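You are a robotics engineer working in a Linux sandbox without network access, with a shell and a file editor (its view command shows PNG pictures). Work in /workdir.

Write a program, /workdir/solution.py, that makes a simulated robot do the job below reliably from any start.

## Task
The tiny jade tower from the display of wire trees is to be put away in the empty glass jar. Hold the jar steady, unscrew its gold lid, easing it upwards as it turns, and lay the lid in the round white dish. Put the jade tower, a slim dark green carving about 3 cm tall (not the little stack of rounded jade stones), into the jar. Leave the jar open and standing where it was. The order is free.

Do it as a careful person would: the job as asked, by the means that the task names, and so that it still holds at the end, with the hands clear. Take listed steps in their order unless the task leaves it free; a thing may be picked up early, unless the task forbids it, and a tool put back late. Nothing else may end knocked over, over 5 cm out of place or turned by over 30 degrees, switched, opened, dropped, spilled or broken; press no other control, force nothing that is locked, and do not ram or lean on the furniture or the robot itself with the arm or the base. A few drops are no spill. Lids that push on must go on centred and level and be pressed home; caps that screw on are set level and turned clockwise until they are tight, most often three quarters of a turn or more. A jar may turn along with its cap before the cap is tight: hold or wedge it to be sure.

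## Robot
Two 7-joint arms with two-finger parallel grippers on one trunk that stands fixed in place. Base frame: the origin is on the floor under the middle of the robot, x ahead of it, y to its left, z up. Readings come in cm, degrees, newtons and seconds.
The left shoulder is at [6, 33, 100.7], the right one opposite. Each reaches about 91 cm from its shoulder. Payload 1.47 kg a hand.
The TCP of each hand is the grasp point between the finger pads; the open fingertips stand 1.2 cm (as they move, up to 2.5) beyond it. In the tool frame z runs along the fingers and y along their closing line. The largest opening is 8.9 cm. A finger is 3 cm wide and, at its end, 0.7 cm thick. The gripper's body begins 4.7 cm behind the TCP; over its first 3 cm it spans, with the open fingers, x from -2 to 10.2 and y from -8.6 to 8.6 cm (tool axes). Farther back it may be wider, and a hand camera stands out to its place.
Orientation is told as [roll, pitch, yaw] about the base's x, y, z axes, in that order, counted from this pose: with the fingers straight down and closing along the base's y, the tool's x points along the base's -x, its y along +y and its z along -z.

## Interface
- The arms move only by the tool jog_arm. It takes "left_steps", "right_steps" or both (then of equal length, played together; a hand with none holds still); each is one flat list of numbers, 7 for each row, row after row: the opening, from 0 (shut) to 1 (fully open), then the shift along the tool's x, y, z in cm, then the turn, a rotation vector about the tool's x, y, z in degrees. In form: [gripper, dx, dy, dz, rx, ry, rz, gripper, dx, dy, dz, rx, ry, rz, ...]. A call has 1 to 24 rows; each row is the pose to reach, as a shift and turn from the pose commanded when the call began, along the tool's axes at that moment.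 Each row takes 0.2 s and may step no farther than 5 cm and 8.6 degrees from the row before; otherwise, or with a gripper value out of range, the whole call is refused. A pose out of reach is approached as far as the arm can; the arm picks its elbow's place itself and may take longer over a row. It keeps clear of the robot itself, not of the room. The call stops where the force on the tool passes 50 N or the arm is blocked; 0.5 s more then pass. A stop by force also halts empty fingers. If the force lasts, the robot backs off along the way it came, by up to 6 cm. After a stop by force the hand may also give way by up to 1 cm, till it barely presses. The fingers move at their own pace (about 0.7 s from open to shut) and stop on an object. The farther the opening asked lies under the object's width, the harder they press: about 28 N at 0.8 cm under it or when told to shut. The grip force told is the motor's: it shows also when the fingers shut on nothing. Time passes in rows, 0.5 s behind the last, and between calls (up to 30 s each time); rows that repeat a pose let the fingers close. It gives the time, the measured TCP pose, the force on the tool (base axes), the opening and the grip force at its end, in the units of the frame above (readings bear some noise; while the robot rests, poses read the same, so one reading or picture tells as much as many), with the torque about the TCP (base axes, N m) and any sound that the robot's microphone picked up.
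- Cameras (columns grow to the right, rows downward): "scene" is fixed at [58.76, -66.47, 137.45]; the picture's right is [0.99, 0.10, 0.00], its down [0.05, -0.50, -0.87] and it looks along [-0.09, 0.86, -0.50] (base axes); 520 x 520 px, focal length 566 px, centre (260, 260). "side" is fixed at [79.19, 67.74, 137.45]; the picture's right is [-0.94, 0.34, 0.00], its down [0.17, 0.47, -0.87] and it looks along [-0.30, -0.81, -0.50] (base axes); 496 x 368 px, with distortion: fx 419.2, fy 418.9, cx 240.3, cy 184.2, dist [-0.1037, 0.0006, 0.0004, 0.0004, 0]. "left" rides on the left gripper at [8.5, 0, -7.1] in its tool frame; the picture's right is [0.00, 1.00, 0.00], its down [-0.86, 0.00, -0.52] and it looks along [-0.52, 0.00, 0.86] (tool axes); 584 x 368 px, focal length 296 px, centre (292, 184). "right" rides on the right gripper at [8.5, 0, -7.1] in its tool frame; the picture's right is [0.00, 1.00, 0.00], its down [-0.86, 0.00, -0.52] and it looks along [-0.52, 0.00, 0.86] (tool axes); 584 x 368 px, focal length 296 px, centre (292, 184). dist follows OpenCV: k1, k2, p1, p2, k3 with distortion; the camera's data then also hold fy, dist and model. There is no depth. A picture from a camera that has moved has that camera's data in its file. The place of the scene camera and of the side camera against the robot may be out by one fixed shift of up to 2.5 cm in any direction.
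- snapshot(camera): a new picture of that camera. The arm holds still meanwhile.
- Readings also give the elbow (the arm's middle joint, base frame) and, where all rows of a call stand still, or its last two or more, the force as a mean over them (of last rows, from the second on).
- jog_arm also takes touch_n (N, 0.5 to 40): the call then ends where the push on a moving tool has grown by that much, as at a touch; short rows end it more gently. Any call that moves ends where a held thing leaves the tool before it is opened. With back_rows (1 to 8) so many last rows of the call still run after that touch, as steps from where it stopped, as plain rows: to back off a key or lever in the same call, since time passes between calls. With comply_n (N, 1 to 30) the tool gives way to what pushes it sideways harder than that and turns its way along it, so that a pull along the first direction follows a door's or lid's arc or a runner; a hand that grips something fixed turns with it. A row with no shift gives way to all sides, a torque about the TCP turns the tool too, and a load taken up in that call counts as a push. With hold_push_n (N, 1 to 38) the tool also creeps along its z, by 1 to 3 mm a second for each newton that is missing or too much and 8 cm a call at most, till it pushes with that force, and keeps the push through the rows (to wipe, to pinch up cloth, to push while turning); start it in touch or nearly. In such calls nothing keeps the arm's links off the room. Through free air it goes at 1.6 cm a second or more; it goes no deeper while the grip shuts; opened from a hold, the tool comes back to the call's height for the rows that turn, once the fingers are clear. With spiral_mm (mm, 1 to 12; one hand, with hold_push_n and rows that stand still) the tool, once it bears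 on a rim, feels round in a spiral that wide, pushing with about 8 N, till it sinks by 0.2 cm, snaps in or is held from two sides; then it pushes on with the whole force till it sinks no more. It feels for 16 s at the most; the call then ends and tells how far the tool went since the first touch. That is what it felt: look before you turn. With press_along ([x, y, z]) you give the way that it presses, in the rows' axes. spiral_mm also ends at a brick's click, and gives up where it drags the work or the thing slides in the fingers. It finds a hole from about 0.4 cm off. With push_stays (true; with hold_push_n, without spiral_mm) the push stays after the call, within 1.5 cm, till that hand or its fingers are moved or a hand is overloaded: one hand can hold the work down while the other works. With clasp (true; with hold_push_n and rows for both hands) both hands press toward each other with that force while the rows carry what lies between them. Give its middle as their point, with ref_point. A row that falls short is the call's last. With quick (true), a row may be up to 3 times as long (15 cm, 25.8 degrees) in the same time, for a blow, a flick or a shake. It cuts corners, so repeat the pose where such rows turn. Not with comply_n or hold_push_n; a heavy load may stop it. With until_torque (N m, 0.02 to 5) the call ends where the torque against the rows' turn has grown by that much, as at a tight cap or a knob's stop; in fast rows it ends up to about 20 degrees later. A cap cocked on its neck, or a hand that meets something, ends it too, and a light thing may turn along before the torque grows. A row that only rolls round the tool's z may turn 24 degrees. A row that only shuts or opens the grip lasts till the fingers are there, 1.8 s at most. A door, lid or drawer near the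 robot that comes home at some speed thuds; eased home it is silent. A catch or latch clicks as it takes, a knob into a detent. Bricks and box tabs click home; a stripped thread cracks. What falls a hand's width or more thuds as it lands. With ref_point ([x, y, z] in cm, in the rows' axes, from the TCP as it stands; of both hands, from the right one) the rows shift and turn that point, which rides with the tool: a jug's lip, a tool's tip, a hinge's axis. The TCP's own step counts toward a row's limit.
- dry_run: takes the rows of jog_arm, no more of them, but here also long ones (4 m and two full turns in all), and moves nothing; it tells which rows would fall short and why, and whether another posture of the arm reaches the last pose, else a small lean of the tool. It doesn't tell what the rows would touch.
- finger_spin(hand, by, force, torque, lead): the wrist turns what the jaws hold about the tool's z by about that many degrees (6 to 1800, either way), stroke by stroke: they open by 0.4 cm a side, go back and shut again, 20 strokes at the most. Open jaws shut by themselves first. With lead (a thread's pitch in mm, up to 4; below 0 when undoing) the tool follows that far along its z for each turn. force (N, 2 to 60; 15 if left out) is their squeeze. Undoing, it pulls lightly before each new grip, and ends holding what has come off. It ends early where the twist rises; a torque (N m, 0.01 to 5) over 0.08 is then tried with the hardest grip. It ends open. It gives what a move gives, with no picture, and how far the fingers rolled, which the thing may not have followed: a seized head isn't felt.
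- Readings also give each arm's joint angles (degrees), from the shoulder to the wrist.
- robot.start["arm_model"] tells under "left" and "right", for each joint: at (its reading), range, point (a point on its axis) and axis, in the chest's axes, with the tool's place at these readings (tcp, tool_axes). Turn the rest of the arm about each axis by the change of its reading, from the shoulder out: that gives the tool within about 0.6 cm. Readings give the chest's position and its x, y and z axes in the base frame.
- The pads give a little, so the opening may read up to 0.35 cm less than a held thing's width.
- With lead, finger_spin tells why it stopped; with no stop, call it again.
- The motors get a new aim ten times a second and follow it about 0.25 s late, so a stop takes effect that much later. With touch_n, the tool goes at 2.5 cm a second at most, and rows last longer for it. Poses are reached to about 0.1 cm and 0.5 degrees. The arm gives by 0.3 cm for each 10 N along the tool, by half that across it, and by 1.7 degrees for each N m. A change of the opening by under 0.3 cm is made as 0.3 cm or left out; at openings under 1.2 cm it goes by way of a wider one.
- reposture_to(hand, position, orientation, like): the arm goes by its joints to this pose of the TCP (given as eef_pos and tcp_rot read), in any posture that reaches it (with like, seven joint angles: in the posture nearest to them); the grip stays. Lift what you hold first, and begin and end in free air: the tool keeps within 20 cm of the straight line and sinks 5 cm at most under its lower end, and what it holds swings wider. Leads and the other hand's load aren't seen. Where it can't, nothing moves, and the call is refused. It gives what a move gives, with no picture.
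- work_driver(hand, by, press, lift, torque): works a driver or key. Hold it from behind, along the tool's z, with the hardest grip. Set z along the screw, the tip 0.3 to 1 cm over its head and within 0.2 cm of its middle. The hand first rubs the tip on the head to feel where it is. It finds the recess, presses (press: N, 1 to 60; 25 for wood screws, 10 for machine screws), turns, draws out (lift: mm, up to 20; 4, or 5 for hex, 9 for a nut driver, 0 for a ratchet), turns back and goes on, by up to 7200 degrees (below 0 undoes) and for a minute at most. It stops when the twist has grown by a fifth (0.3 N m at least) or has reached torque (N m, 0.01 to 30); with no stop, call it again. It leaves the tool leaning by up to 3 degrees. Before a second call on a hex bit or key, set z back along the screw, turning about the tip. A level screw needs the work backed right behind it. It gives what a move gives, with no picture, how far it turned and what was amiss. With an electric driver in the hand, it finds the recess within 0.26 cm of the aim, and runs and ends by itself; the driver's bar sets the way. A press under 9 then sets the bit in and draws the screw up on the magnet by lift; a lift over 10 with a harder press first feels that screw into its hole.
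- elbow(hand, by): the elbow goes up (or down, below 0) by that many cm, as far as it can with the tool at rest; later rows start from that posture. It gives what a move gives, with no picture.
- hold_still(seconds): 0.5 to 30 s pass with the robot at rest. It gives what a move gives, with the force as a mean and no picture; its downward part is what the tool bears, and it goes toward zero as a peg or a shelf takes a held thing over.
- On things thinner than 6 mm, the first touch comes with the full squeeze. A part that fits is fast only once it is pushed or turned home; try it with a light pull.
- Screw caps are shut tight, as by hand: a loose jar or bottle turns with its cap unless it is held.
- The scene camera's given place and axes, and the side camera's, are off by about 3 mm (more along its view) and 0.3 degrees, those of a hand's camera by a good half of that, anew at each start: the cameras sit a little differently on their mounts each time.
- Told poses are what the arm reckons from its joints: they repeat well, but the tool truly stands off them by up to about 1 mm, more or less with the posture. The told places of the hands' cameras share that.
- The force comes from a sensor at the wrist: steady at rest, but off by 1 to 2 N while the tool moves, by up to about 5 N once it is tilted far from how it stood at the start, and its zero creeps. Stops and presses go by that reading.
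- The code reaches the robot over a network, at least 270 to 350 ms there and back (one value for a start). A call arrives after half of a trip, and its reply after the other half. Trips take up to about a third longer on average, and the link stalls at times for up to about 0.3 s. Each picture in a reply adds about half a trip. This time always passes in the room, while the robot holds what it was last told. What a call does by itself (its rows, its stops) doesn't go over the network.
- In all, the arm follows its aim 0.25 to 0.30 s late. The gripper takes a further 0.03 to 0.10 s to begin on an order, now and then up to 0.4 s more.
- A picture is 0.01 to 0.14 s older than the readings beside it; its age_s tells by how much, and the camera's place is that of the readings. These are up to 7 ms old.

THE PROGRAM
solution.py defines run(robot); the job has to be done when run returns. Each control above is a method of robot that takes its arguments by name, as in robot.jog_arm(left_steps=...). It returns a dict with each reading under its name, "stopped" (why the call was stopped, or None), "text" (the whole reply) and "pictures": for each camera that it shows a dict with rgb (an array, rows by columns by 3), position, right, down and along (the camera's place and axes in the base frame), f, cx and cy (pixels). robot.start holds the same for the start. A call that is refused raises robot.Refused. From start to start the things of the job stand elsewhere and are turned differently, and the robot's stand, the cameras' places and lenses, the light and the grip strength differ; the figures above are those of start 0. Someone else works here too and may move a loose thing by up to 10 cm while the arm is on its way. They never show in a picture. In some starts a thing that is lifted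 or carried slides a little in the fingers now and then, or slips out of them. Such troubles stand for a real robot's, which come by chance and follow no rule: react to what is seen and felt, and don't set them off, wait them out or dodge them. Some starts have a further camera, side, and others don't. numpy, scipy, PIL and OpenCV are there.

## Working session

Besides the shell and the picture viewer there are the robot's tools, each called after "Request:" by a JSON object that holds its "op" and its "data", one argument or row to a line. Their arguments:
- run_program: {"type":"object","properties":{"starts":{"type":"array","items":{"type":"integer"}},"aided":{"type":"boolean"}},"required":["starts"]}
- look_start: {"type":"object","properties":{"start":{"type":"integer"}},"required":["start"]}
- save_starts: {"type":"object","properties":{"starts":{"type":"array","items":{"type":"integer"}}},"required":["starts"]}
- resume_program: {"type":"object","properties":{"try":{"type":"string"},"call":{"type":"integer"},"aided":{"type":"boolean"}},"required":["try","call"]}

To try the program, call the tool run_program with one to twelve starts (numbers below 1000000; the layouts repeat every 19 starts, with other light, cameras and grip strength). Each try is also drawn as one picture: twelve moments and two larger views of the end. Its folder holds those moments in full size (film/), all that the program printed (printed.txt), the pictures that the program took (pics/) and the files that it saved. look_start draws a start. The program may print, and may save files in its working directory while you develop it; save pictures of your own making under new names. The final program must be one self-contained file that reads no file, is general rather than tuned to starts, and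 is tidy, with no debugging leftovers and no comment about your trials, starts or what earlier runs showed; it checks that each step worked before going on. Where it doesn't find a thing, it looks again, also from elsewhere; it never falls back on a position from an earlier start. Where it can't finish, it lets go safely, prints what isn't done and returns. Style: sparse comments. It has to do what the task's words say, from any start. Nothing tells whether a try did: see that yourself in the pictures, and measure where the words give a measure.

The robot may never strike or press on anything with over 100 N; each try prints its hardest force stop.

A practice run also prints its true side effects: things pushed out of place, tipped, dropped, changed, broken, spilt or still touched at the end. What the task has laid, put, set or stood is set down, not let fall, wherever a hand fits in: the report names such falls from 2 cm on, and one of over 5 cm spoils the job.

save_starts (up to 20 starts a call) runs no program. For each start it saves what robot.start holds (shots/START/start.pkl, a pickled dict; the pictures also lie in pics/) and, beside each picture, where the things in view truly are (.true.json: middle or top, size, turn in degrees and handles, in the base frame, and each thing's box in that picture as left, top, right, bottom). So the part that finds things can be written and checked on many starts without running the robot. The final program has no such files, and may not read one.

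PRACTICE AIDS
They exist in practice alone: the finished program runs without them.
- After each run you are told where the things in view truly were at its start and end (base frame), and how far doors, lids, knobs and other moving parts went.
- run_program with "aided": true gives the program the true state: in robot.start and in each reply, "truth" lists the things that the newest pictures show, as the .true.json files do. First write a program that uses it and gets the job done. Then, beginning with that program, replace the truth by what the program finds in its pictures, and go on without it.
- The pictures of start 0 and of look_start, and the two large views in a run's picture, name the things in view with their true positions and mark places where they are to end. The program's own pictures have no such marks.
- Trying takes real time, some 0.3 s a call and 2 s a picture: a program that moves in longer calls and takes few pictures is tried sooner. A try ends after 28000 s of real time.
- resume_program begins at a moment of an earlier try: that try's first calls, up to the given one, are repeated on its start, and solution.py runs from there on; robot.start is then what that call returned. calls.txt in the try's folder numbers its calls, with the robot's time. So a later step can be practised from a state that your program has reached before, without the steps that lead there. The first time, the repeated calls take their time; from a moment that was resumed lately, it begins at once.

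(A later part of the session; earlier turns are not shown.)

```bash
cd /workdir; sed -n 420,900p dev/main.py
```

```text
    def release(self, by):
        self.load = None
        self.set_fingers(self.gap + by)


# The job

class Job:
    def __init__(self, robot):
        self.link = Link(robot)
        self.left = Hand(self.link, 'left', (np.array([48., 56., TABLE + 28]), lean(265, 0)))
        self.right = Hand(self.link, 'right', (np.array([46., -20., TABLE + 28]), lean(-5, 15)))
        self.ready = np.array([48., -2., TABLE + 25]), lean(61, 80, 180)
        self.fixed_cameras = [name for name in robot.start['pictures'] if name not in ('left', 'right')]
        disc = (LID_WIDTH / 2,), (0, 2.3), is_gold
        self.shut_jar = Round('jar', LID_TOP, *disc)
        self.open_jar = Round('open jar', TABLE + 8, (2.3, 2.65), (2.38, 2.58), is_gold, hollow=True)
        self.loose_lid = Round('lid', TABLE + LID_HEIGHT, *disc)
        self.dish = Round('dish', DISH_RIM, (DISH_RADIUS,), (4.3, 5.3), is_white)
        self.tower = Tower()
        self.jar = self.shut_jar
        self.hold = None
        self.stand = None
        self.lid_done = self.tower_done = False

    # Looking and planning

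    def search(self, hand, thing):
        """Look over the whole table, with the hand's camera from several places and with the fixed ones."""
        if thing.find([hand.look()]) or thing.find([self.link.picture(name) for name in self.fixed_cameras]):
            return
        rotation = hand.pose[1]
        for x, y in product((48, 56), (50, 32, 15) if hand is self.left else (-2, 12, -16)):
            try:
                hand.move((np.array([x, y, TABLE + 27]), rotation))
            except Failed:
                continue
            if thing.find([hand.look()]):
                return
        raise Failed(f'the {thing.name} was not found')

    def obstacles(self, but=None):
        things = (self.jar, JAR_RIM, JAR_RADIUS), (self.dish, DISH_RIM, DISH_RADIUS)
        found = [(at_height(thing.at, top), radius, 10) for thing, top, radius in things
                 if thing is not but and thing.at is not None]
        if self.stand is not None:
            found += [(self.stand + offset, radius, height) for offset, radius, height in DISPLAY]
        return found

    def choose(self, thing, options, posture=None):
        """The cheapest of (cost, hand, gap, poses, ...) that is clear of other things and within reach."""
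        obstacles = self.obstacles(but=thing)
        rated = []
        for cost, hand, gap, poses, *more in options:
            points = np.vstack([hand_points(pose, gap) for pose in poses])
            room = clearance(points, obstacles)
            if room > .2:
                toward_display = points[points[:, 2] < TABLE + 26, 0].max(initial=0) - max(thing.at[0], 64)
                rated.append((cost + max(0, 1 - room) * 2 + max(0, toward_display) / 4, hand, gap, poses, *more))
        for _, hand, gap, poses, *more in sorted(rated, key=lambda option: option[0]):
            if all(hand.solve(pose, posture) is not None for pose in (poses[0], poses[-1])):
                return hand, gap, poses, *more
        raise Failed(f'there is no clear way to the {thing.name}')

    def approach(self, thing, options, posture=None):
        """Close in pose by pose, looking at each, and begin anew if the thing has moved.

        The last pose is left to the caller; it is returned with the hand.
        """
        for _ in range(5):
            aim = thing.at
            hand, gap, poses, *more = self.choose(thing, options(), posture)
            self.make_way_for(hand)
            if hand.load is None:
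                hand.opening = gap
            hand.travel(poses[0], posture)
            for stage, pose in enumerate(poses[:-1]):
                if stage and hand.move(shifted(pose, thing.at - aim), step=1, touch=3):
                    seen = False
                    break
                last = thing.at
                seen = thing.sight(hand.look())
                if not seen or distance(thing.at, last) > 1:
                    break
            else:
                return hand, shifted(poses[-1], thing.at - aim), *more
            self.back_off(hand, poses[0][0][2])
            if thing is self.tower:
                self.find_tower()
            elif not seen:
                self.search(hand, thing)
        raise Failed(f'the {thing.name} could not be approached')

    def back_off(self, hand, z):
        """Rise to z, drawing back first if the hand is under the trees."""
        position, rotation = hand.pose
        if self.stand is not None and distance(position, self.stand + 4 * UP) < 6:
            hand.move((position + (-3, 0, .6), rotation), (position + (-7, 0, 5), rotation), step=1)
        hand.rise(z)

    def park(self, hand):
        if distance(hand.pose[0], hand.rest[0]) < 2:
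            return
        if hand.pose[1][2, 0] > .7:
            hand.move(self.ready)
            hand.swing(hand.rest)
        else:
            hand.opening = FULL_GAP
            hand.travel(hand.rest)

    def make_way_for(self, hand):
        if not self.hold:
            self.park(self.left if hand is self.right else self.right)

    def overlook(self, thing, hands):
        """A picture from nearly straight above the thing."""
        def options():
            for hand, turn, tilt in product(hands, range(0, 360, 20), (0, -15)):
                heading = heading_of(-hand.pose[1][:, 0]) + turn
                rotation = lean(heading, tilt)
                camera = at_height(thing.at - 3 * flat(heading), TABLE + 25)
                cost = abs(wrap(turn)) / 60 + abs(tilt) / 30 + 3 * hands.index(hand)
                yield cost, hand, FULL_GAP, [(camera - rotation @ (8.5, 0, -7.1), rotation)] * 2
        return self.approach(thing, options)[0].view

    # The lid

    def survey(self):
        pictures = self.link.robot.start['pictures']
        for thing in (self.shut_jar, self.dish):
            if not thing.find([pictures['left'], pictures['right']]):
                thing.find(pictures.values())
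        self.left.swing(self.left.rest)

    def hold_jar(self):
        def options():
            for turn in (27, 20, 34, 12, 42):
                heading = self.right.bearing(self.jar.at) + turn
                grip = at_height(self.jar.at, TABLE + 5.2) - .7 * flat(heading)
                yield abs(turn - 27) / 7, self.right, FULL_GAP, [
                    (grip - back * flat(heading) + up * UP, lean(heading, 80, 180))
                    for back, up in ((10, 13), (4.5, 5), (0, 0))], heading

        for thing in (self.jar, self.dish):
            if thing.at is None:
                self.search(self.left, thing)
        self.park(self.left)
        self.right.swing(self.ready, HOLD_POSTURE)
        _, pose, heading = self.approach(self.jar, options, HOLD_POSTURE)
        self.hold = pose, heading
        if self.right.move(pose, step=1, touch=3):
            raise Failed('the fingers did not fit round the jar')
        self.right.grasp(2 * JAR_RADIUS)

    def release_jar(self):
        if self.hold:
            (pose, heading), self.hold = self.hold, None
            slid = (self.right.pose[0] - pose[0]) * (1, 1, 0)
            if np.linalg.norm(slid) > .7:
                self.right.move(shifted(self.right.pose, -slid), step=.5)
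                self.jar.at = self.jar.at - slid
            self.right.set_fingers(FULL_GAP)
            self.right.move(*(shifted(pose, up * UP - back * flat(heading)) for back, up in ((4.5, 5), (10, 13))))

    def unscrew(self):
        left, right, heading = self.left, self.right, self.hold[1]
        # The left hand's camera swings to and fro on the side away from the right hand.
        first, grip_z = lean(heading + 145, 0), LID_TOP + 1.05
        inward = -flat(left.bearing(self.jar.at))
        for slide in range(8):
            if left.solve((at_height(self.jar.at + slide * inward, grip_z + 6), first)) is not None:
                break
        if slide:
            right.move(shifted(right.pose, slide * inward), step=.5)
            self.jar.at = self.jar.at + slide * inward
        left.opening = LID_WIDTH + 1.9
        left.travel((at_height(self.jar.at + 8 * inward, grip_z + 11), first))
        left.move((at_height(self.jar.at, grip_z + 6), first))
        if not self.jar.sight(left.look(), span=2):
            raise Failed('the lid is not seen on the held jar')
        across = flat(heading + 90)
        self.jar.at = self.jar.at + across * ((right.pose[0] - self.jar.at) @ across)
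        if left.move((at_height(self.jar.at, grip_z), first), step=.8, touch=4):
            raise Failed('the fingers did not fit round the lid')
        for _ in range(16):
            left.grasp(LID_WIDTH)
            left.jog([(0, 0, -.02 * i, 0, 0, -10 * i) for i in range(1, 8)])
            turned = left.pose
            if not left.jog([(0, 0, -.15 * i, 0, 0, 0) for i in range(1, 9)], touch=4):
                break
            left.move(turned)
            left.release(1.2)
            left.move((at_height(self.jar.at, turned[0][2]), first))
        else:
            raise Failed('the lid did not come off')
        self.open_jar.at, self.jar = at_height(self.jar.at, self.open_jar.z), self.open_jar
        left.carry(left.pose[0] - 1.85 * UP)
        left.move(shifted(left.pose, 1.5 * UP))

    def pick_lid(self):
        def options():
            for heading, tilt in product(range(0, 360, 15), (0, 15, 30)):
                cost = tilt / 10 + abs(wrap(heading - heading_of(-self.left.pose[1][:, 0]))) / 90
                yield cost, self.left, LID_WIDTH + 1.6, self.poses_over(self.loose_lid.at, TABLE, heading, tilt, 0)

        self.search(self.left, self.loose_lid)
        _, pose = self.approach(self.loose_lid, options)
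        self.take_flat(self.left, pose, at_height(self.loose_lid.at, TABLE + LID_HEIGHT / 2), LID_WIDTH)

    def poses_over(self, centre, floor, heading, tilt, offset):
        """Stages down to just over the floor round a low thing; offset is its place across the fingers."""
        rotation = lean(heading, tilt)
        tips = at_height(centre, floor + (1.5 - abs(offset)) * abs(rotation[2, 0]))
        return [(tips - rotation @ (offset, 0, 2.5) + up * UP, rotation) for up in (13, 3.5, .7)]

    def take_flat(self, hand, pose, centre, width):
        """Feel for the surface beside the thing, grip it just above that and lift it."""
        if hand.move(pose, step=.5, touch=2):
            raise Failed('the fingers came down on something')
        hand.move(shifted(pose, -1.6 * UP), step=.2, touch=2)
        hand.move(shifted(hand.pose, (.2 + fingertip(width) - fingertip(hand.gap)) * UP))
        hand.grasp(width)
        hand.carry(centre)
        hand.move(shifted(hand.pose, 13 * UP), step=2)

    def lay_lid(self):
        left = self.left

        def options():
            for turn in range(0, 360, 20):
                rotation = Rotation.from_euler('z', turn, degrees=True).as_matrix() @ left.pose[1]
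                yield abs(wrap(turn)) / 30, left, left.gap, [
                    (at_height(self.dish.at, DISH_RIM + up) - rotation @ left.load, rotation) for up in (7, 2.5, -3.5)]

        _, pose = self.approach(self.dish, options)
        if not left.move(shifted(pose, -UP), step=.3, touch=2.5) or left.pose[0][2] > pose[0][2] + 2.5:
            raise Failed('the lid did not reach the bottom of the dish')
        left.move(shifted(left.pose, .15 * UP))
        left.release(.7)
        left.rise(TABLE + 19)

    def lid_in_dish(self):
        pic = self.overlook(self.dish, [self.left])
        centre = at_height(self.dish.at, TABLE + 2.2)
        laid = Round('lid', centre[2], self.loose_lid.radii, self.loose_lid.band, is_gold)
        laid.at = centre
        return laid.match(pic, 2.5)[0] > .55 or coloured_area(pic, centre, 4, is_yellow) > 10

    def put_lid_away(self):
        if self.jar is self.open_jar:
            self.shut_jar.at = at_height(self.jar.at, LID_TOP)
            self.left.travel((at_height(self.jar.at - 10 * flat(self.left.bearing(self.jar.at)), TABLE + 22),
                              lean(self.left.bearing(self.jar.at) - 25, 0)))
            pic = self.left.look()
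            if not self.open_jar.sight(pic) and self.shut_jar.sight(pic, span=2):
                self.jar = self.shut_jar
        if self.jar is self.shut_jar:
            self.hold_jar()
            self.unscrew()
            self.lay_lid()
        elif not self.lid_in_dish():
            self.pick_lid()
            self.lay_lid()
        self.lid_done = self.lid_in_dish()
        if not self.lid_done:
            raise Failed('the lid is not seen in the dish')

    # The tower

    def views_of(self, point):
        """Pictures from two sides of the point, as far as a hand gets there."""
        hand = self.right if point[1] < 16 else self.left
        heading = min(hand.bearing(point) - 22, 20)
        self.make_way_for(hand)
        hand.opening = FULL_GAP
        for side in (-1, 1):
            rotation = lean(heading - 8 * side, 20 if point[2] > TABLE + 4 else 10)
            beside = at_height(point + 6 * side * flat(heading + 90), max(point[2] + 12, TABLE + 17))
            poses = ((beside - back * flat(heading), rotation) for back in (9, 12, 15, 19))
            pose = next((pose for pose in poses if hand.solve(pose) is not None), None)
            if pose and not self.attempt(lambda: hand.travel(pose)):
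                yield hand.look()

    def find_tower(self):
        tower, pics = self.tower, []
        if tower.at is not None:
            pics += self.views_of(tower.at)
            if tower.find(pics):
                return
        display = [(71, y, TABLE + 11) for y in (-6, 12, 32, 50)]
        table = [(x, y, TABLE) for y in (-4, 14, 32, 50) for x in (62, 48)]
        for point in display + table if self.stand is None else table + display:
            for pic in self.views_of(np.array(point, float)):
                pics.append(pic)
                if tower.find(pics):
                    tower.find(list(self.views_of(tower.at)))
                    return
        raise Failed('the tower was not found')

    def tower_grasps(self):
        centre, axis = self.tower.at, self.tower.axis
        hands = (self.right, 0), (self.left, 1)
        if axis[2] > .8:
            # Standing: take the upper half, coming in level, below the crowns of the trees.
            for (hand, cost), heading in product(hands, range(-180, 180, 15)):
                rotation = lean(heading, 33)
                grip = centre + .1 * UP - rotation @ (.2, 0, 2.45)
                stages = (7, max(4, JAR_RIM + 4 - grip[2])), (3.5, .5), (0, 0)
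                yield 3 * cost + abs(heading) / 10, hand, 3., [
                    (grip - back * flat(heading) + up * UP, rotation) for back, up in stages], TOWER_WIDTH
            return
        floor = TABLE if centre[2] < TABLE + 1.6 else centre[2] - TOWER_WIDTH / 2
        for (hand, cost), turn, tilt in product(hands, range(0, 360, 90), (0, 15, -15, 30, -30, 40)):
            endways = turn % 180 > 0
            width = TOWER_LENGTH if endways else TOWER_WIDTH
            poses = self.poses_over(centre, floor, heading_of(axis) + turn, tilt, 1.8 * np.sin(np.radians(tilt)))
            yield cost + 3 * endways + abs(tilt) / 12, hand, width + 1.6, poses, width

    def pick_tower(self):
        hand, pose, width = self.approach(self.tower, self.tower_grasps)
        if self.tower.axis[2] <= .8:
            self.take_flat(hand, pose, self.tower.at, width)
            return hand
        if hand.move(pose, step=.5, touch=2):
            raise Failed('the fingers met something beside the tower')
        hand.grasp(width)
        hand.carry(self.tower.at)
        hand.move(shifted(pose, .6 * UP), step=1)
        self.back_off(hand, JAR_RIM + 6)
        return hand

    def drop_tower(self, hand):
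        def options():
            for turn, tilt in product(range(0, 360, 15), (33, 25, 40, 12)):
                rotation = lean(hand.bearing(self.jar.at) - 20 + turn, tilt)
                cost = abs(wrap(turn)) / 30 + abs(tilt - 31) / 8
                yield cost, hand, hand.gap, [
                    (at_height(self.jar.at, JAR_RIM + up) - rotation @ hand.load, rotation) for up in (5.7, 2.9, .3)]

        _, pose = self.approach(self.jar, options)
        hand.move(pose, step=.3, touch=1.5)
        if hand_points(hand.pose, hand.gap)[:, 2].min() > JAR_RIM + .5:
            raise Failed('the tower does not go into the mouth of the jar')
        hand.release(.45)
        hand.rise(JAR_RIM + 9)

    def tower_in_jar(self, hands):
        pic = self.overlook(self.jar, hands)
        return coloured_area(pic, at_height(self.jar.at, TABLE + 1.5), 2.7, lambda img: greenness(img) > .07) > .5

    def put_tower_away(self):
        if self.stand is not None and distance(self.tower.at[:2], self.jar.at[:2]) < 6:
            self.tower_done = self.tower_in_jar([self.right, self.left])
            if self.tower_done:
                return
        self.find_tower()
        if self.stand is None:
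            self.stand = self.tower.at - TOWER_LENGTH / 2 * UP
        hand = self.pick_tower()
        try:
            self.drop_tower(hand)
        finally:
            self.tower.at = at_height(hand.pose[0], TABLE)
        self.tower_done = self.tower_in_jar([hand, self.left if hand is self.right else self.right])
        if not self.tower_done:
            raise Failed('the tower is not seen in the jar')

    # Letting go and trying again

    def set_down(self, hand):
        hand.rise(JAR_RIM + 6)
        position, rotation = hand.pose
        spots = [np.array([x, y, TABLE + 1.]) for x in (48, 54, 60) for y in range(0, 50, 4)]
        for spot in sorted(spots, key=lambda spot: distance(spot, position)):
            pose = spot - rotation @ hand.load, rotation
            if clearance(hand_points(pose, FULL_GAP), self.obstacles()) > 3 and hand.solve(pose) is not None:
                hand.travel((at_height(pose[0], position[2]), rotation))
                hand.move(shifted(pose, 3 * UP))
                hand.move(shifted(pose, -UP), step=.3, touch=2)
                hand.release(1)
                if self.stand is not None:
                    self.tower.at = spot
                return

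    def withdraw(self):
        """Set down whatever is held, let go of the jar and take both hands clear."""
        def free(hand):
            if hand.load is not None:
                self.set_down(hand)
            elif hand.gap > hand.opening + .35:
                hand.release(1)

        for step in (lambda: free(self.left), lambda: self.back_off(self.left, TABLE + 19),
                     lambda: self.park(self.left), self.release_jar,
                     lambda: free(self.right), lambda: self.back_off(self.right, TABLE + 17),
                     lambda: self.park(self.right)):
            self.attempt(step)

    @staticmethod
    def attempt(step):
        """Run the step and return what went wrong, if anything."""
        try:
            step()
        except Failed as error:
            print(f'Problem: {error}.')
            return error
        return None

    def persist(self, step):
        patience = 20
        while patience > 0:
            error = self.attempt(step)
            self.withdraw()
            if not error:
                return
            patience -= 1 if isinstance(error, Slipped) else 4

    def do(self):
        self.attempt(self.survey)
        self.persist(self.put_lid_away)
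        if self.jar is self.open_jar:
            self.persist(self.put_tower_away)
        checks = (self.jar is self.open_jar, 'the jar is not open'), (self.lid_done, 'the lid is not in the dish'), (
            self.tower_done, 'the tower is not in the jar')
        missing = [text for done, text in checks if not done]
        print(f'Not done: {"; ".join(missing)}.' if missing else 'Done: the lid is in the dish and the tower in the jar.')


def run(robot):
    Job(robot).do()
```

```bash
cd /workdir; cat dev/build.sh dev/tail.py dev/inject.py dev/rep.py dev/notes.sh; ls runs | tail -30
```

```text
#!/bin/bash
cd /workdir
case "$1" in
 final) cp dev/main.py solution.py;;
 debug) cat dev/main.py dev/tail.py > solution.py;;
 *) (cat dev/main.py dev/tail.py; echo "SEED=0; LID_DROPS=0; TOWER_DROPS=0; SHIFT=0; RANGE={'lid':(.1,.8),'tower':(0,.95)}; $1"; cat dev/inject.py) > solution.py;;
esac
python3 -c "import solution"


# ---- development only ----
import pickle, traceback
_LOG=[]; _K={}; _NOTE=[]
_N={'empty bead jar':'jar','lid of the empty bead jar':'lid','bead dish':'dish','jade carving':'tower'}
_call=Link.call
def _dbg_call(self,control,**a):
    try: r=_call(self,control,**a)
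    except Failed as e:
        _NOTE.append(f'REFUSED {e}'); raise
    tag='/'.join(f.name for f in traceback.extract_stack()[:-1] if f.filename==traceback.extract_stack()[-1].filename and f.name not in('run','do','persist','attempt','_dbg_call','picture','look','jog','<lambda>','<listcomp>','wrapped'))
    self.n=getattr(self,'n',0)+1
    for t in r.get('truth',[]):
        n=_N.get(t['name'])
        if n:
            if n in _K and n in('jar','dish') and distance(t['centre'],_K[n]['centre'])>1: print('MOVED',self.n,tag,n,_K[n]['centre'],'->',t['centre'])
            _K[n]=t
    R=self.readings
    _NOTE.append(f"{self.n} t={R['time_s']} {control} {tag} "+(a.get('camera') or ' '.join(f"{h[0]} {R[h+'_eef_pos']} {R[h+'_tcp_rot']} gap {R[h+'_finger_gap']} F {R[h+'_contact_force']} q {R[h+'_joint angles']}" for h in('left','right') if h+'_steps' in a or a.get('hand')==h))+f" {(r.get('stopped') or '')[:110]}"+(' '+' '.join(f"{n}={t['centre']},{t['tilt']}" for n,t in _K.items()) if control=='snapshot' else ''))
    if control=='snapshot': _LOG.append((f'{self.n} {tag}',a['camera'],r['pictures'][a['camera']],{k:v for k,v in {**R,**r}.items() if k!='pictures'}))
    return r
Link.call=_dbg_call
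def _trace(cls,name,show):
    f=getattr(cls,name)
    def wrapped(self,*a,**k):
        r=f(self,*a,**k); _NOTE.append(f'      {name}: '+show(self,r)); return r
    setattr(cls,name,wrapped)
_trace(Round,'match',lambda s,r:f'{s.name} {r[0]:.2f} {np.round(r[1],2)}')
_trace(Tower,'find',lambda s,r:f'{r} {s.at} {s.axis}')
_trace(Tower,'sight',lambda s,r:f'{r}')
_area=coloured_area
def coloured_area(*a):
    r=_area(*a); _NOTE.append(f'      area {r:.2f}'); return r
_run=run
def run(robot):
    np.set_printoptions(precision=2,suppress=True)
    for c,p in robot.start['pictures'].items(): _LOG.append(('0 start',c,p,{k:v for k,v in robot.start.items() if k!='pictures'}))
    try: _run(robot)
    finally:
        pickle.dump(_LOG,open('log.pkl','wb')); open('notes.txt','w').write('\n'.join(_NOTE)+'\n')

# ---- fault injection, development only ----
import random
_run2=run
def run(robot):
    rnd=random.Random(int(sum(robot.start['left_joint angles'])*10+robot.start['pictures']['scene']['rgb'].sum())+SEED)
    left={'lid':LID_DROPS,'tower':TOWER_DROPS}
    ap=Job.approach
    def approach(self,thing,options,posture=None):
        for h in (self.left,self.right):
            what='lid' if thing is self.dish else 'tower'
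            if h.load is not None and left[what]>0:
                left[what]-=1
                _,_,poses,*_=self.choose(thing,options(),posture); p,R=h.pose; s=rnd.uniform(*RANGE[what])
                h.move((p+(poses[0][0]-p)*s,R)); print('INJECT drop',what,round(s,2),h.pose[0])
                o=h.opening; l=h.load; h.load=None; h.set_fingers(h.gap+.6); h.load=l; h.set_fingers(o)
        if SHIFT and thing not in shifted_once and 'overlook' not in [f.name for f in traceback.extract_stack()]:
            shifted_once.append(thing)
            if thing is not self.tower:
                d=flat(rnd.uniform(0,360))*rnd.uniform(5,10); thing.at=thing.at+d; print('INJECT shift',thing.name,d)
        return ap(self,thing,options,posture)
    shifted_once=[]
    Job.approach=approach
    _run2(robot)
class Edit:
    def __init__(s,f='/workdir/dev/main.py'): s.f=f; s.s=open(f).read()
    def __call__(s,a,b,n=1):
        assert s.s.count(a)==n,(a,s.s.count(a)); s.s=s.s.replace(a,b)
    def between(s,a,b,new):
        i=s.s.index(a); j=s.s.index(b,i); s.s=s.s[:i]+new+s.s[j:]
    def save(s): open(s.f,'w').write(s.s)
#!/bin/bash
# usage: notes.sh run from to
awk -v a=$2 -v b=$3 '/^[0-9]+ /{n=$1} n>=a && n<=b' /workdir/runs/$1/notes.txt | sed -E -e 's/ q \[[^]]*\]//' -e 's/put_lid_away\///; s/put_tower_away\///; s/ jog_arm//; s/\/move / /' -e 's/ (jar|dish)=\[[^]]*\],[0-9]*//g' -e 's/stopped in row ([0-9]+) \([a-z]* hand\): (.{28}).*/STOP \1 \2/' | cut -c1-${4:-170}
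009_start12
009_start2
009_start3
009_start4
009_start5
009_start6
009_start7
009_start8
009_start9
010_start1
010_start18
010_start7
011_start10
011_start13
011_start14
011_start15
011_start16
011_start17
011_start19
011_start25
011_start28
011_start31
011_start40
011_start43
012_start0
012_start12
012_start16
012_start3
012_start6
012_start9
```

```bash
cd /workdir; dev/build.sh final; cat runs/012_start0/printed.txt; grep -n "INJECT" runs/012_start0/printed.txt; dev/notes.sh 012_start0 60 200 190 | head -120; cat dev/plan_test.py
```

```text
INJECT drop lid 0.12 [61.12 -5.18 91.81]
Problem: the left hand lost what it held.
INJECT drop tower 0.01 [68.6  -5.67 93.29]
Problem: the right hand lost what it held.
Problem: there is no clear way to the tower.
Problem: the tower could not be approached.
Problem: there is no clear way to the tower.
Problem: the tower could not be approached.
Problem: the tower could not be approached.
Not done: the tower is not in the jar.
1:INJECT drop lid 0.12 [61.12 -5.18 91.81]
3:INJECT drop tower 0.01 [68.6  -5.67 93.29]
60 t=129.5 lay_lid/approach/approach l [61.92, 18.5, 87.35] [-0.2, -0.2, -120.2] gap 5.11 F [-0.4, 0.0, 0.1] 
61 t=129.5 snapshot lay_lid/approach/approach left  tower=[77.0, -5.8, 85.4],0 lid=[62.0, 18.8, 85.5],180
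      match: dish 0.51 [61.85 18.55 83.1 ]
62 t=135.0 lay_lid l [61.95, 18.53, 81.95] [-0.1, -0.2, -120.1] gap 5.11 F [-0.6, 0.5, 0.9] STOP 21 the force on the tool change
63 t=136.1 lay_lid l [61.9, 18.51, 82.1] [-0.1, -0.2, -120.2] gap 5.11 F [-0.1, -0.2, 0.0] 
64 t=137.6 lay_lid/release/set_fingers l [61.89, 18.53, 82.12] [-0.2, -0.2, -119.6] gap 5.84 F [0.0, -0.3, 0.3] 
65 t=139.3 lay_lid/rise l [61.85, 18.5, 96.98] [-0.2, -0.2, -119.6] gap 5.84 F [0.0, 0.1, -0.6] 
66 t=140.8 lid_in_dish/overlook/approach/approach/travel l [57.65, 14.97, 95.85] [0.1, 0.2, -140.0] gap 8.86 F [0.0, 0.1, -0.3] 
67 t=140.8 snapshot lid_in_dish/overlook/approach/approach left  tower=[77.0, -5.8, 85.4],0 lid=[61.7, 18.7, 79.4],180
      match: dish 0.67 [61.9  18.55 83.1 ]
      match: lid 0.82 [61.9 18.7 80.2]
68 t=142.4 withdraw/back_off/rise l [57.64, 15.01, 97.06] [0.1, 0.1, -139.9] gap 8.86 F [0.0, -0.3, -0.3] 
69 t=145.7 withdraw/park/travel l [47.97, 56.06, 106.01] [0.0, 0.1, -94.9] gap 8.86 F [-0.2, -0.1, -0.1] 
70 t=148.4 find_tower/views_of/travel r [62.14, -12.11, 101.07] [0.0, -20.1, 8.5] gap 8.89 F [0.3, -0.8, -0.1] 
71 t=148.4 snapshot find_tower/views_of right  tower=[77.0, -5.8, 85.4],0 lid=[61.7, 18.7, 79.4],180
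      find: False None None
72 t=150.9 find_tower/views_of/travel r [61.84, -0.08, 101.0] [0.0, -19.9, -7.3] gap 8.89 F [0.7, -1.4, 0.1] 
73 t=150.9 snapshot find_tower/views_of right  tower=[77.0, -5.8, 85.4],0 lid=[61.7, 18.7, 79.4],180
      find: True [76.95 -5.65 85.28] [0. 0. 1.]
74 t=153.0 find_tower/views_of/travel r [67.87, -11.49, 97.33] [-0.1, -19.8, 7.3] gap 8.89 F [0.2, -0.1, 0.2] 
75 t=153.0 snapshot find_tower/views_of right  tower=[77.0, -5.8, 85.4],0 lid=[61.7, 18.7, 79.4],180
76 t=155.8 find_tower/views_of/travel r [68.14, 0.43, 97.3] [0.0, -20.5, -9.1] gap 8.89 F [0.0, -0.4, -0.2] 
77 t=155.8 snapshot find_tower/views_of right  tower=[77.0, -5.8, 85.4],0 lid=[61.7, 18.7, 79.4],180
      find: True [76.94 -5.68 85.28] [0. 0. 1.]
78 t=158.6 pick_tower/approach/approach/travel r [68.64, -5.55, 91.4] [0.1, -32.6, -0.1] gap 2.97 F [0.4, -1.1, -0.4] 
79 t=158.6 snapshot pick_tower/approach/approach right  tower=[77.0, -5.8, 85.4],0 lid=[61.7, 18.7, 79.4],180
      sight: True
80 t=161.9 pick_tower/approach/approach r [72.32, -5.69, 88.06] [0.1, -33.0, -0.1] gap 2.97 F [0.3, -1.0, -0.4] 
81 t=161.9 snapshot pick_tower/approach/approach right  tower=[77.0, -5.8, 85.4],0 lid=[61.7, 18.7, 79.4],180
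      sight: True
82 t=164.6 pick_tower r [75.82, -5.69, 87.54] [0.1, -33.0, -0.1] gap 2.97 F [0.2, -1.2, -0.5] 
83 t=166.3 pick_tower/grasp/set_fingers r [75.81, -5.72, 87.49] [0.1, -33.0, -0.1] gap 1.29 F [0.2, -1.3, -0.6] 
84 t=167.4 pick_tower r [75.71, -5.63, 88.2] [0.1, -33.0, 0.0] gap 1.29 F [0.0, -0.8, -0.3] 
85 t=170.4 pick_tower/back_off r [68.68, -5.67, 93.13] [0.1, -33.0, 0.0] gap 1.29 F [0.4, -0.9, -0.6] 
86 t=171.5 pick_tower/back_off/rise r [68.72, -5.68, 93.36] [0.1, -33.0, -0.1] gap 1.29 F [0.4, -1.0, -0.5] 
87 t=172.7 drop_tower/approach r [68.6, -5.67, 93.29] [0.1, -33.0, 0.0] gap 1.29 F [0.3, -1.1, -0.6] 
88 t=174.1 drop_tower/approach/set_fingers r [68.61, -5.67, 93.32] [0.1, -33.0, -0.1] gap 1.89 F [0.2, -1.1, -0.5] 
89 t=175.6 drop_tower/approach/set_fingers r [68.61, -5.67, 93.32] [0.1, -33.0, -0.1] gap 0.0 F [0.3, -1.0, -0.4] 
90 t=176.8 withdraw/back_off/rise r [68.56, -5.72, 95.05] [0.1, -33.0, -0.1] gap 0.0 F [0.3, -1.0, -0.5] 
91 t=179.4 withdraw/park/travel r [46.05, -19.96, 105.92] [0.1, -15.3, -4.7] gap 8.89 F [0.0, -0.5, -0.2] 
92 t=182.2 find_tower/views_of/travel r [59.79, -12.09, 95.03] [-0.2, -9.7, 9.5] gap 8.89 F [0.0, -0.4, 0.1] 
93 t=182.2 snapshot find_tower/views_of right  tower=[67.6, -2.5, 78.6],91 lid=[61.7, 18.7, 79.4],180
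94 t=185.2 find_tower/views_of/travel r [59.52, 0.06, 94.99] [0.0, -10.1, -6.5] gap 8.89 F [0.2, -0.4, -0.1] 
95 t=185.2 snapshot find_tower/views_of right  tower=[67.6, -2.5, 78.6],91 lid=[61.7, 18.7, 79.4],180
      find: True [68.06 -2.68 78.17] [-0.06 -0.7   0.71]
96 t=187.6 withdraw/back_off/rise r [59.51, 0.06, 94.98] [0.0, -10.1, -6.5] gap 8.89 F [0.0, -0.3, -0.1] 
97 t=190.0 withdraw/park/travel r [45.89, -19.96, 105.96] [-0.1, -15.1, -5.2] gap 8.89 F [0.0, -0.3, -0.4] 
98 t=192.1 find_tower/views_of/travel r [59.55, -9.22, 95.01] [0.3, -10.0, 12.2] gap 8.89 F [0.1, -0.6, 0.3] 
99 t=192.1 snapshot find_tower/views_of right  tower=[67.6, -2.5, 78.6],91 lid=[61.7, 18.7, 79.4],180
100 t=194.1 find_tower/views_of/travel r [58.65, 2.67, 94.99] [-0.2, -9.9, -3.9] gap 8.89 F [0.1, 0.3, -0.4] 
101 t=194.1 snapshot find_tower/views_of right  tower=[67.6, -2.5, 78.6],91 lid=[61.7, 18.7, 79.4],180
      find: True [66.23 -2.26 80.02] [-0.25 -0.43  0.87]
102 t=197.2 pick_tower/approach/approach/travel r [62.09, 4.84, 91.27] [0.1, -33.1, -59.9] gap 3.01 F [0.1, -0.3, -0.8] 
103 t=197.2 snapshot pick_tower/approach/approach right  tower=[67.6, -2.5, 78.6],91 lid=[61.7, 18.7, 79.4],180
      sight: False
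104 t=198.8 pick_tower/approach/approach/back_off/rise r [62.07, 4.84, 91.25] [0.0, -33.0, -59.8] gap 3.01 F [0.1, -0.4, -0.7] 
105 t=202.1 pick_tower/approach/approach/find_tower/views_of/travel r [57.71, -9.06, 95.03] [0.3, -10.0, 12.7] gap 8.86 F [0.3, -0.3, 0.1] 
106 t=202.1 snapshot pick_tower/approach/approach/find_tower/views_of right  tower=[67.6, -2.5, 78.6],91 lid=[61.7, 18.7, 79.4],180
107 t=204.2 pick_tower/approach/approach/find_tower/views_of/travel r [56.82, 2.96, 94.95] [-0.2, -10.2, -2.9] gap 8.86 F [0.4, -0.4, -0.1] 
108 t=204.2 snapshot pick_tower/approach/approach/find_tower/views_of right  tower=[67.6, -2.5, 78.6],91 lid=[61.7, 18.7, 79.4],180
      find: False [66.23 -2.26 80.02] [-0.25 -0.43  0.87]
109 t=206.6 pick_tower/approach/approach/find_tower/views_of/travel r [53.55, -10.8, 95.01] [-0.1, -10.0, 13.3] gap 8.86 F [0.2, -0.3, 0.0] 
110 t=206.6 snapshot pick_tower/approach/approach/find_tower/views_of right  tower=[67.6, -2.5, 78.6],91 lid=[61.7, 18.7, 79.4],180
      find: False [66.23 -2.26 80.02] [-0.25 -0.43  0.87]
111 t=209.4 pick_tower/approach/approach/find_tower/views_of/travel r [52.49, 1.03, 95.03] [0.0, -9.8, -2.7] gap 8.86 F [0.1, -0.3, -0.2] 
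112 t=209.4 snapshot pick_tower/approach/approach/find_tower/views_of right  tower=[67.6, -2.5, 78.6],91 lid=[61.7, 18.7, 79.4],180
      find: False [66.23 -2.26 80.02] [-0.25 -0.43  0.87]
113 t=211.8 pick_tower/approach/approach/find_tower/views_of/travel r [40.5, -11.95, 94.92] [-0.2, -10.2, 20.9] gap 8.86 F [0.5, -0.3, 0.2] 
114 t=211.8 snapshot pick_tower/approach/approach/find_tower/views_of right  tower=[67.6, -2.5, 78.6],91 lid=[61.7, 18.7, 79.4],180
      find: False [66.23 -2.26 80.02] [-0.25 -0.43  0.87]
115 t=214.0 pick_tower/approach/approach/find_tower/views_of/travel r [37.95, 0.02, 95.11] [0.0, -9.8, 4.7] gap 8.86 F [-0.1, 0.3, -0.4] 
116 t=214.0 snapshot pick_tower/approach/approach/find_tower/views_of right  tower=[67.6, -2.5, 78.6],91 lid=[61.7, 18.7, 79.4],180
      find: True [68.75 -3.22 78.05] [-0.84 -0.22  0.5 ]
117 t=217.6 pick_tower/approach/approach/find_tower/views_of/travel r [60.05, -9.65, 95.02] [0.1, -10.2, 11.4] gap 8.86 F [0.4, -0.5, -0.1] 
118 t=217.6 snapshot pick_tower/approach/approach/find_tower/views_of right  tower=[67.6, -2.5, 78.6],91 lid=[61.7, 18.7, 79.4],180
119 t=219.6 pick_tower/approach/approach/find_tower/views_of/travel r [59.54, 2.15, 94.97] [0.0, -9.8, -4.8] gap 8.86 F [0.4, -0.6, -0.2] 
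120 t=219.6 snapshot pick_tower/approach/approach/find_tower/views_of right  tower=[67.6, -2.5, 78.6],91 lid=[61.7, 18.7, 79.4],180
      find: True [66.19 -2.23 80.11] [-0.25 -0.43  0.87]
121 t=222.4 pick_tower/approach/approach/travel r [60.34, 3.53, 91.41] [0.2, -33.2, -44.9] gap 3.04 F [0.5, -0.7, -0.7] 
122 t=222.4 snapshot pick_tower/approach/approach right  tower=[67.6, -2.5, 78.6],91 lid=[61.7, 18.7, 79.4],180
      sight: False
123 t=226.4 pick_tower/approach/approach/find_tower/views_of/travel r [57.82, -8.95, 94.89] [0.3, -9.8, 12.8] gap 8.89 F [0.4, -0.3, 0.0] 
124 t=226.4 snapshot pick_tower/approach/approach/find_tower/views_of right  tower=[67.6, -2.5, 78.6],91 lid=[61.7, 18.7, 79.4],180
125 t=228.3 pick_tower/approach/approach/find_tower/views_of/travel r [56.72, 2.92, 94.92] [-0.1, -9.9, -2.9] gap 8.89 F [0.5, -0.9, -0.2] 
126 t=228.3 snapshot pick_tower/approach/approach/find_tower/views_of right  tower=[67.6, -2.5, 78.6],91 lid=[61.7, 18.7, 79.4],180
      find: True [65.99 -2.23 80.1 ] [-0.32 -0.38  0.87]
127 t=231.7 pick_tower/approach/approach/travel r [61.87, 4.85, 91.34] [0.3, -33.1, -60.0] gap 3.01 F [0.4, 0.1, -0.9] 
128 t=231.7 snapshot pick_tower/approach/approach right  tower=[67.6, -2.5, 78.6],91 lid=[61.7, 18.7, 79.4],180
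      sight: False
129 t=235.5 pick_tower/approach/approach/find_tower/views_of/travel r [57.51, -8.97, 94.98] [-0.1, -10.1, 13.2] gap 8.86 F [0.3, -0.3, -0.1] 
130 t=235.5 snapshot pick_tower/approach/approach/find_tower/views_of right  tower=[67.6, -2.5, 78.6],91 lid=[61.7, 18.7, 79.4],180
131 t=237.5 pick_tower/approach/approach/find_tower/views_of/travel r [56.57, 2.92, 95.01] [-0.4, -9.8, -3.1] gap 8.86 F [0.8, -0.3, 0.6] 
132 t=237.5 snapshot pick_tower/approach/approach/find_tower/views_of right  tower=[67.6, -2.5, 78.6],91 lid=[61.7, 18.7, 79.4],180
      find: False [65.99 -2.23 80.1 ] [-0.32 -0.38  0.87]
133 t=239.9 pick_tower/approach/approach/find_tower/views_of/travel r [53.62, -10.81, 94.99] [0.2, -10.1, 13.7] gap 8.86 F [0.3, -0.3, -0.2] 
134 t=239.9 snapshot pick_tower/approach/approach/find_tower/views_of right  tower=[67.6, -2.5, 78.6],91 lid=[61.7, 18.7, 79.4],180
      find: False [65.99 -2.23 80.1 ] [-0.32 -0.38  0.87]
135 t=242.7 pick_tower/approach/approach/find_tower/views_of/travel r [52.55, 1.0, 95.05] [-0.1, -9.9, -2.6] gap 8.86 F [0.6, -0.3, -0.4] 
136 t=242.7 snapshot pick_tower/approach/approach/find_tower/views_of right  tower=[67.6, -2.5, 78.6],91 lid=[61.7, 18.7, 79.4],180
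      find: True [65.47 -2.26 80.42] [-0.5  -0.5   0.71]
137 t=245.7 pick_tower/approach/approach/find_tower/views_of/travel r [56.99, -8.92, 94.89] [0.2, -10.1, 13.3] gap 8.86 F [0.6, -0.2, -0.2] 
138 t=245.7 snapshot pick_tower/approach/approach/find_tower/views_of right  tower=[67.6, -2.5, 78.6],91 lid=[61.7, 18.7, 79.4],180
139 t=247.8 pick_tower/approach/approach/find_tower/views_of/travel r [55.88, 3.02, 95.0] [0.1, -9.9, -2.7] gap 8.86 F [0.4, -0.1, -0.3] 
140 t=247.8 snapshot pick_tower/approach/approach/find_tower/views_of right  tower=[67.6, -2.5, 78.6],91 lid=[61.7, 18.7, 79.4],180
      find: False [65.47 -2.26 80.42] [-0.5  -0.5   0.71]
141 t=254.9 pick_tower/approach/approach/travel r [62.18, -2.59, 95.92] [0.4, 0.1, -135.1] gap 2.9 F [0.3, 0.0, -0.1] 
142 t=256.1 pick_tower/approach/approach/travel r [65.36, -2.33, 95.24] [-0.3, -0.1, -135.1] gap 2.9 F [0.5, -0.1, -0.3] 
143 t=256.1 snapshot pick_tower/approach/approach right  tower=[67.6, -2.5, 78.6],91 lid=[61.7, 18.7, 79.4],180
      sight: False
144 t=257.6 pick_tower/approach/approach/back_off/rise r [65.34, -2.28, 95.32] [-0.3, 0.0, -135.0] gap 2.9 F [0.3, 0.1, 0.1] 
145 t=263.4 pick_tower/approach/approach/find_tower/views_of/travel r [56.04, -8.79, 97.07] [0.9, -9.4, 6.7] gap 8.89 F [0.4, -0.3, -0.3] 
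146 t=264.8 pick_tower/approach/approach/find_tower/views_of/travel r [57.15, -9.09, 94.94] [0.2, -9.8, 13.1] gap 8.89 F [0.5, -0.2, -0.2] 
147 t=264.8 snapshot pick_tower/approach/approach/find_tower/views_of right  tower=[67.6, -2.5, 78.6],91 lid=[61.7, 18.7, 79.4],180
148 t=267.8 pick_tower/approach/approach/find_tower/views_of/travel r [55.95, 2.85, 94.95] [0.0, -9.8, -2.5] gap 8.89 F [0.4, -0.2, -0.4] 
149 t=267.8 snapshot pick_tower/approach/approach/find_tower/views_of right  tower=[67.6, -2.5, 78.6],91 lid=[61.7, 18.7, 79.4],180
      find: True [65.94 -2.2  80.09] [-0.5  -0.5   0.71]
150 t=273.9 pick_tower/approach/approach/travel r [54.23, -0.78, 96.99] [3.6, 4.5, -158.1] gap 2.87 F [0.1, -0.1, -0.2] 
151 t=279.6 pick_tower/approach/approach/travel r [62.42, -2.25, 95.73] [-0.2, 0.0, 45.5] gap 2.87 F [0.2, 0.5, 0.4] 
152 t=281.6 pick_tower/approach/approach/travel r [65.83, -2.21, 94.94] [0.0, -0.1, 44.7] gap 2.87 F [0.4, 0.0, 0.0] 
153 t=281.6 snapshot pick_tower/approach/approach right  tower=[67.6, -2.5, 78.6],91 lid=[61.7, 18.7, 79.4],180
import sys,time; sys.path.insert(0,'/workdir/dev')
from main import *; import main; from data import shots,JAR,LID,DISH,TOW
np.set_printoptions(precision=1,suppress=True,linewidth=200)
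class Rb: pass
class Stop(Exception): pass
def plan(job,f,*a):
    out=[]
    def approach(thing,options,posture=None):
        t=time.time()
        try:
            hand,gap,poses,*m=job.choose(thing,options(),posture); R=poses[-1][1]
            q=hand.solve(poses[-1],posture)
            room=clearance(np.vstack([hand_points(p,gap) for p in poses]),job.obstacles(thing))
            out.append(f"{hand.name[0]} h{heading_of(-R[:,0]) if posture is None else m[0]-hand.bearing(thing.at):.0f} t{np.degrees(np.arccos(-R[2,2])):.0f} j7 {q[6]:.0f} room {min(room,9):.1f} {time.time()-t:.1f}s")
        except Failed as e: out.append('NONE')
        raise Stop
    job.approach=approach
    try: f(*a)
    except Stop: pass
    return out[0]
def setup(s,K):
    r=Rb(); r.start=s; j=Job(r)
    j.jar.at=at_height(K[JAR]['centre'],LID_TOP); j.dish.at=at_height(K[DISH]['centre'],DISH_RIM)
    j.park=lambda h:None; j.right.swing=lambda *a:None
    return j
def put(j,h,pose,gap):
    j.link.readings={**j.link.readings,h+'_eef_pos':pose[0],h+'_tcp_rot':Rotation.from_matrix(pose[1]@DOWNWARD).as_euler('xyz',degrees=True),h+'_finger_gap':gap}
if __name__=='__main__':
  for i,s,K in shots():
    t0=time.time(); j=setup(s,K); jar=j.jar.at; dish=j.dish.at; j.survey.__func__
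    j.left.swing=lambda *a:None; j.jar.at=j.dish.at=None; j.survey(); e=[distance(j.jar.at,jar),distance(j.dish.at,dish)]; ts=time.time()-t0; j.jar.at,j.dish.at=jar,dish
    o=[plan(j,j.hold_jar)]
    h=j.right.bearing(jar)+27; first=lean(h+145,0); inward=-flat(j.left.bearing(jar))
    o.append('slide %d'%next(k for k in range(9) if j.left.solve((at_height(jar+k*inward,94.7),first)) is not None)); o.append(str(j.left.solve((at_height(jar+8*inward,99.7),first)) is not None))
    put(j,'left',(at_height(jar,91.5),lean(h+215,0)),5.2); j.left.load=np.array([0,0,1.85]); o.append(plan(j,j.lay_lid)); j.left.load=None
    o.append(plan(j,j.lid_in_dish))
    j.tower.at=np.array(K[TOW]['centre']); j.tower.axis=UP; j.stand=j.tower.at-1.6*UP; o.append(plan(j,j.pick_tower))
    put(j,'right',(np.array([68,-5,93.]),lean(0,33)),1.27); j.right.load=np.array([.2,0,2.5]); o.append(plan(j,j.drop_tower,j.right))
    put(j,'right',(np.array([68,-5,93.]),lean(j.right.bearing(jar)-20,33)),1.27);put(j,'left',j.left.rest,8.9); o.append(plan(j,j.tower_in_jar,[j.right,j.left]))
    print(i,jar[:2],np.array(e),'%.1fs'%ts,' | '.join(o))
  print(j.right.limits)
```

```bash
cd /workdir; cat runs/012_start6/printed.txt; ls runs/012_start6 runs/012_start6/film; ls shots | head -30
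```

```text
INJECT drop lid 0.61 [54.95 16.77 91.96]
Problem: the left hand lost what it held.
INJECT drop tower 0.09 [68.57 -5.22 93.53]
Problem: the right hand lost what it held.
Problem: there is no clear way to the tower.
Problem: there is no clear way to the tower.
Problem: there is no clear way to the tower.
Problem: there is no clear way to the tower.
Problem: there is no clear way to the tower.
Not done: the tower is not in the jar.
runs/012_start6:
calls.txt
film
film.png
log.pkl
notes.txt
pics
printed.txt
solution.py

runs/012_start6/film:
00_0s.png
01_18s.png
02_36s.png
03_59s.png
04_76s.png
05_95s.png
06_117s.png
07_139s.png
08_167s.png
09_214s.png
10_260s.png
11_294s.png
0
1
10
11
12
13
14
15
16
17
18
2
3
4
5
6
7
8
9
```

```bash
cd /workdir; cat dev/tw.py; python3 dev/tw.py 012_start0 93 95 99 101 103 108 116 120; cp /tmp/m.png /tmp/m1.png;  dev/notes.sh 012_start6 88 110 190; ls runs/012_start0/pics | head -50
```

```text
import sys,pickle; sys.path.insert(0,'/workdir/dev')
from main import *; from mont import mont
run=sys.argv[1]; want=sys.argv[2:]; ims=[];gs=[]
for tag,cam,p,r in pickle.load(open(f'/workdir/runs/{run}/log.pkl','rb')):
    if tag.split()[0] in want:
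        t=[x for x in r.get('truth',[]) if x['name']=='jade carving']
        if t: T=np.array(t[0]['centre'])
        u,v=project(p,T); w=int(5*p['f']/distance(T,p['position']))
        M=np.float32([[2*w/300,0,u-w],[0,2*w/300,v-w]])
        f=lambda im:cv2.warpAffine(im,M,(300,300),flags=cv2.INTER_NEAREST|cv2.WARP_INVERSE_MAP)
        g=greenness(log_colours(p,.8)); G=np.repeat(np.clip(g/.2*255,0,255).astype(np.uint8)[...,None],3,-1); G[...,0][g>.06]=255
        ims.append(f(p['rgb'])); gs.append(f(G))
mont(ims+gs,'/tmp/m.png',len(ims),1)
88 t=170.4 drop_tower/approach/set_fingers r [68.57, -5.2, 93.52] [-0.1, -33.2, 0.0] gap 1.88 F [-0.3, -0.2, 0.1] 
89 t=171.9 drop_tower/approach/set_fingers r [68.57, -5.2, 93.52] [-0.1, -33.2, 0.0] gap 0.0 F [-0.3, -0.1, 0.1] 
90 t=173.1 withdraw/back_off/rise r [68.57, -5.19, 94.97] [-0.1, -33.2, 0.0] gap 0.0 F [-0.4, -0.2, 0.0] 
91 t=175.8 withdraw/park/travel r [46.03, -20.05, 106.05] [0.2, -15.0, -4.8] gap 8.88 F [-0.3, 0.2, 0.1] 
92 t=178.5 find_tower/views_of/travel r [59.82, -11.54, 95.03] [-0.3, -9.9, 10.0] gap 8.88 F [0.2, 0.2, 0.2] 
93 t=178.5 snapshot find_tower/views_of right  tower=[68.1, -2.2, 78.6],91 lid=[48.3, 25.7, 79.4],0
94 t=180.8 find_tower/views_of/travel r [59.37, 0.46, 95.02] [-0.1, -9.9, -6.3] gap 8.88 F [-0.3, -0.4, 0.1] 
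95 t=180.8 snapshot find_tower/views_of right  tower=[68.1, -2.2, 78.6],91 lid=[48.3, 25.7, 79.4],0
      find: True [67.88 -2.58 79.12] [-0.55  0.79  0.26]
96 t=184.5 withdraw/park/travel r [46.14, -19.96, 105.82] [0.3, -15.0, -4.9] gap 8.88 F [-0.3, 0.0, 0.0] 
97 t=191.1 tower_in_jar/overlook/approach/approach/travel r [54.3, -1.93, 98.74] [3.6, 4.8, -163.3] gap 8.88 F [-0.1, 0.0, 0.0] 
98 t=195.2 tower_in_jar/overlook/approach/approach/travel r [62.14, 6.47, 95.94] [0.2, -0.2, 135.1] gap 8.88 F [-0.1, 0.2, 0.2] 
99 t=195.2 snapshot tower_in_jar/overlook/approach/approach right  tower=[68.1, -2.2, 78.6],91 lid=[48.3, 25.7, 79.4],0
      match: open jar 0.72 [65.74  2.36 86.  ]
      area 0.00
100 t=202.6 find_tower/views_of/travel r [55.62, -3.97, 96.79] [6.2, -0.9, -70.4] gap 8.88 F [-0.1, 0.0, 0.1] 
101 t=206.9 find_tower/views_of/travel r [59.4, -9.29, 95.12] [0.4, -10.1, 12.0] gap 8.88 F [0.1, 0.0, 0.3] 
102 t=206.9 snapshot find_tower/views_of right  tower=[68.1, -2.2, 78.6],91 lid=[48.3, 25.7, 79.4],0
103 t=209.3 find_tower/views_of/travel r [58.42, 2.8, 94.98] [-0.2, -10.0, -3.7] gap 8.88 F [-0.3, 0.4, -0.1] 
104 t=209.3 snapshot find_tower/views_of right  tower=[68.1, -2.2, 78.6],91 lid=[48.3, 25.7, 79.4],0
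      find: True [67.68 -2.6  79.3 ] [-0.55  0.79  0.26]
105 t=211.0 withdraw/back_off/rise r [58.41, 2.77, 94.99] [-0.2, -10.0, -3.7] gap 8.88 F [0.0, 0.2, 0.0] 
106 t=213.7 withdraw/park/travel r [46.0, -20.04, 105.95] [0.0, -14.9, -4.7] gap 8.88 F [-0.1, 0.2, 0.1] 
107 t=219.6 tower_in_jar/overlook/approach/approach/travel r [54.54, -2.04, 98.81] [-0.5, 4.1, -163.5] gap 8.88 F [-0.1, 0.2, 0.0] 
108 t=223.0 tower_in_jar/overlook/approach/approach/travel r [61.8, 6.24, 95.72] [0.2, 0.1, 135.3] gap 8.84 F [-0.2, 0.4, -0.6] 
109 t=223.0 snapshot tower_in_jar/overlook/approach/approach right  tower=[68.1, -2.2, 78.6],91 lid=[48.3, 25.7, 79.4],0
      match: open jar 0.72 [65.74  2.36 86.  ]
      area 0.00
110 t=230.1 find_tower/views_of/travel r [55.63, -3.73, 96.98] [6.0, -0.6, -75.9] gap 8.88 F [0.0, 0.2, 0.1] 
000_left.json
000_left.png
000_right.json
000_right.png
000_scene.json
000_scene.png
000_side.json
000_side.png
006_right.json
006_right.png
009_right.json
009_right.png
016_left.json
016_left.png
062_left.json
062_left.png
064_left.json
064_left.png
065_left.json
065_left.png
068_left.json
068_left.png
071_left.json
071_left.png
080_left.json
080_left.png
082_left.json
082_left.png
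089_left.json
089_left.png
094_right.json
094_right.png
097_right.json
097_right.png
099_right.json
099_right.png
101_right.json
101_right.png
103_right.json
103_right.png
106_right.json
106_right.png
120_right.json
120_right.png
122_right.json
122_right.png
127_right.json
127_right.png
129_right.json
129_right.png
```

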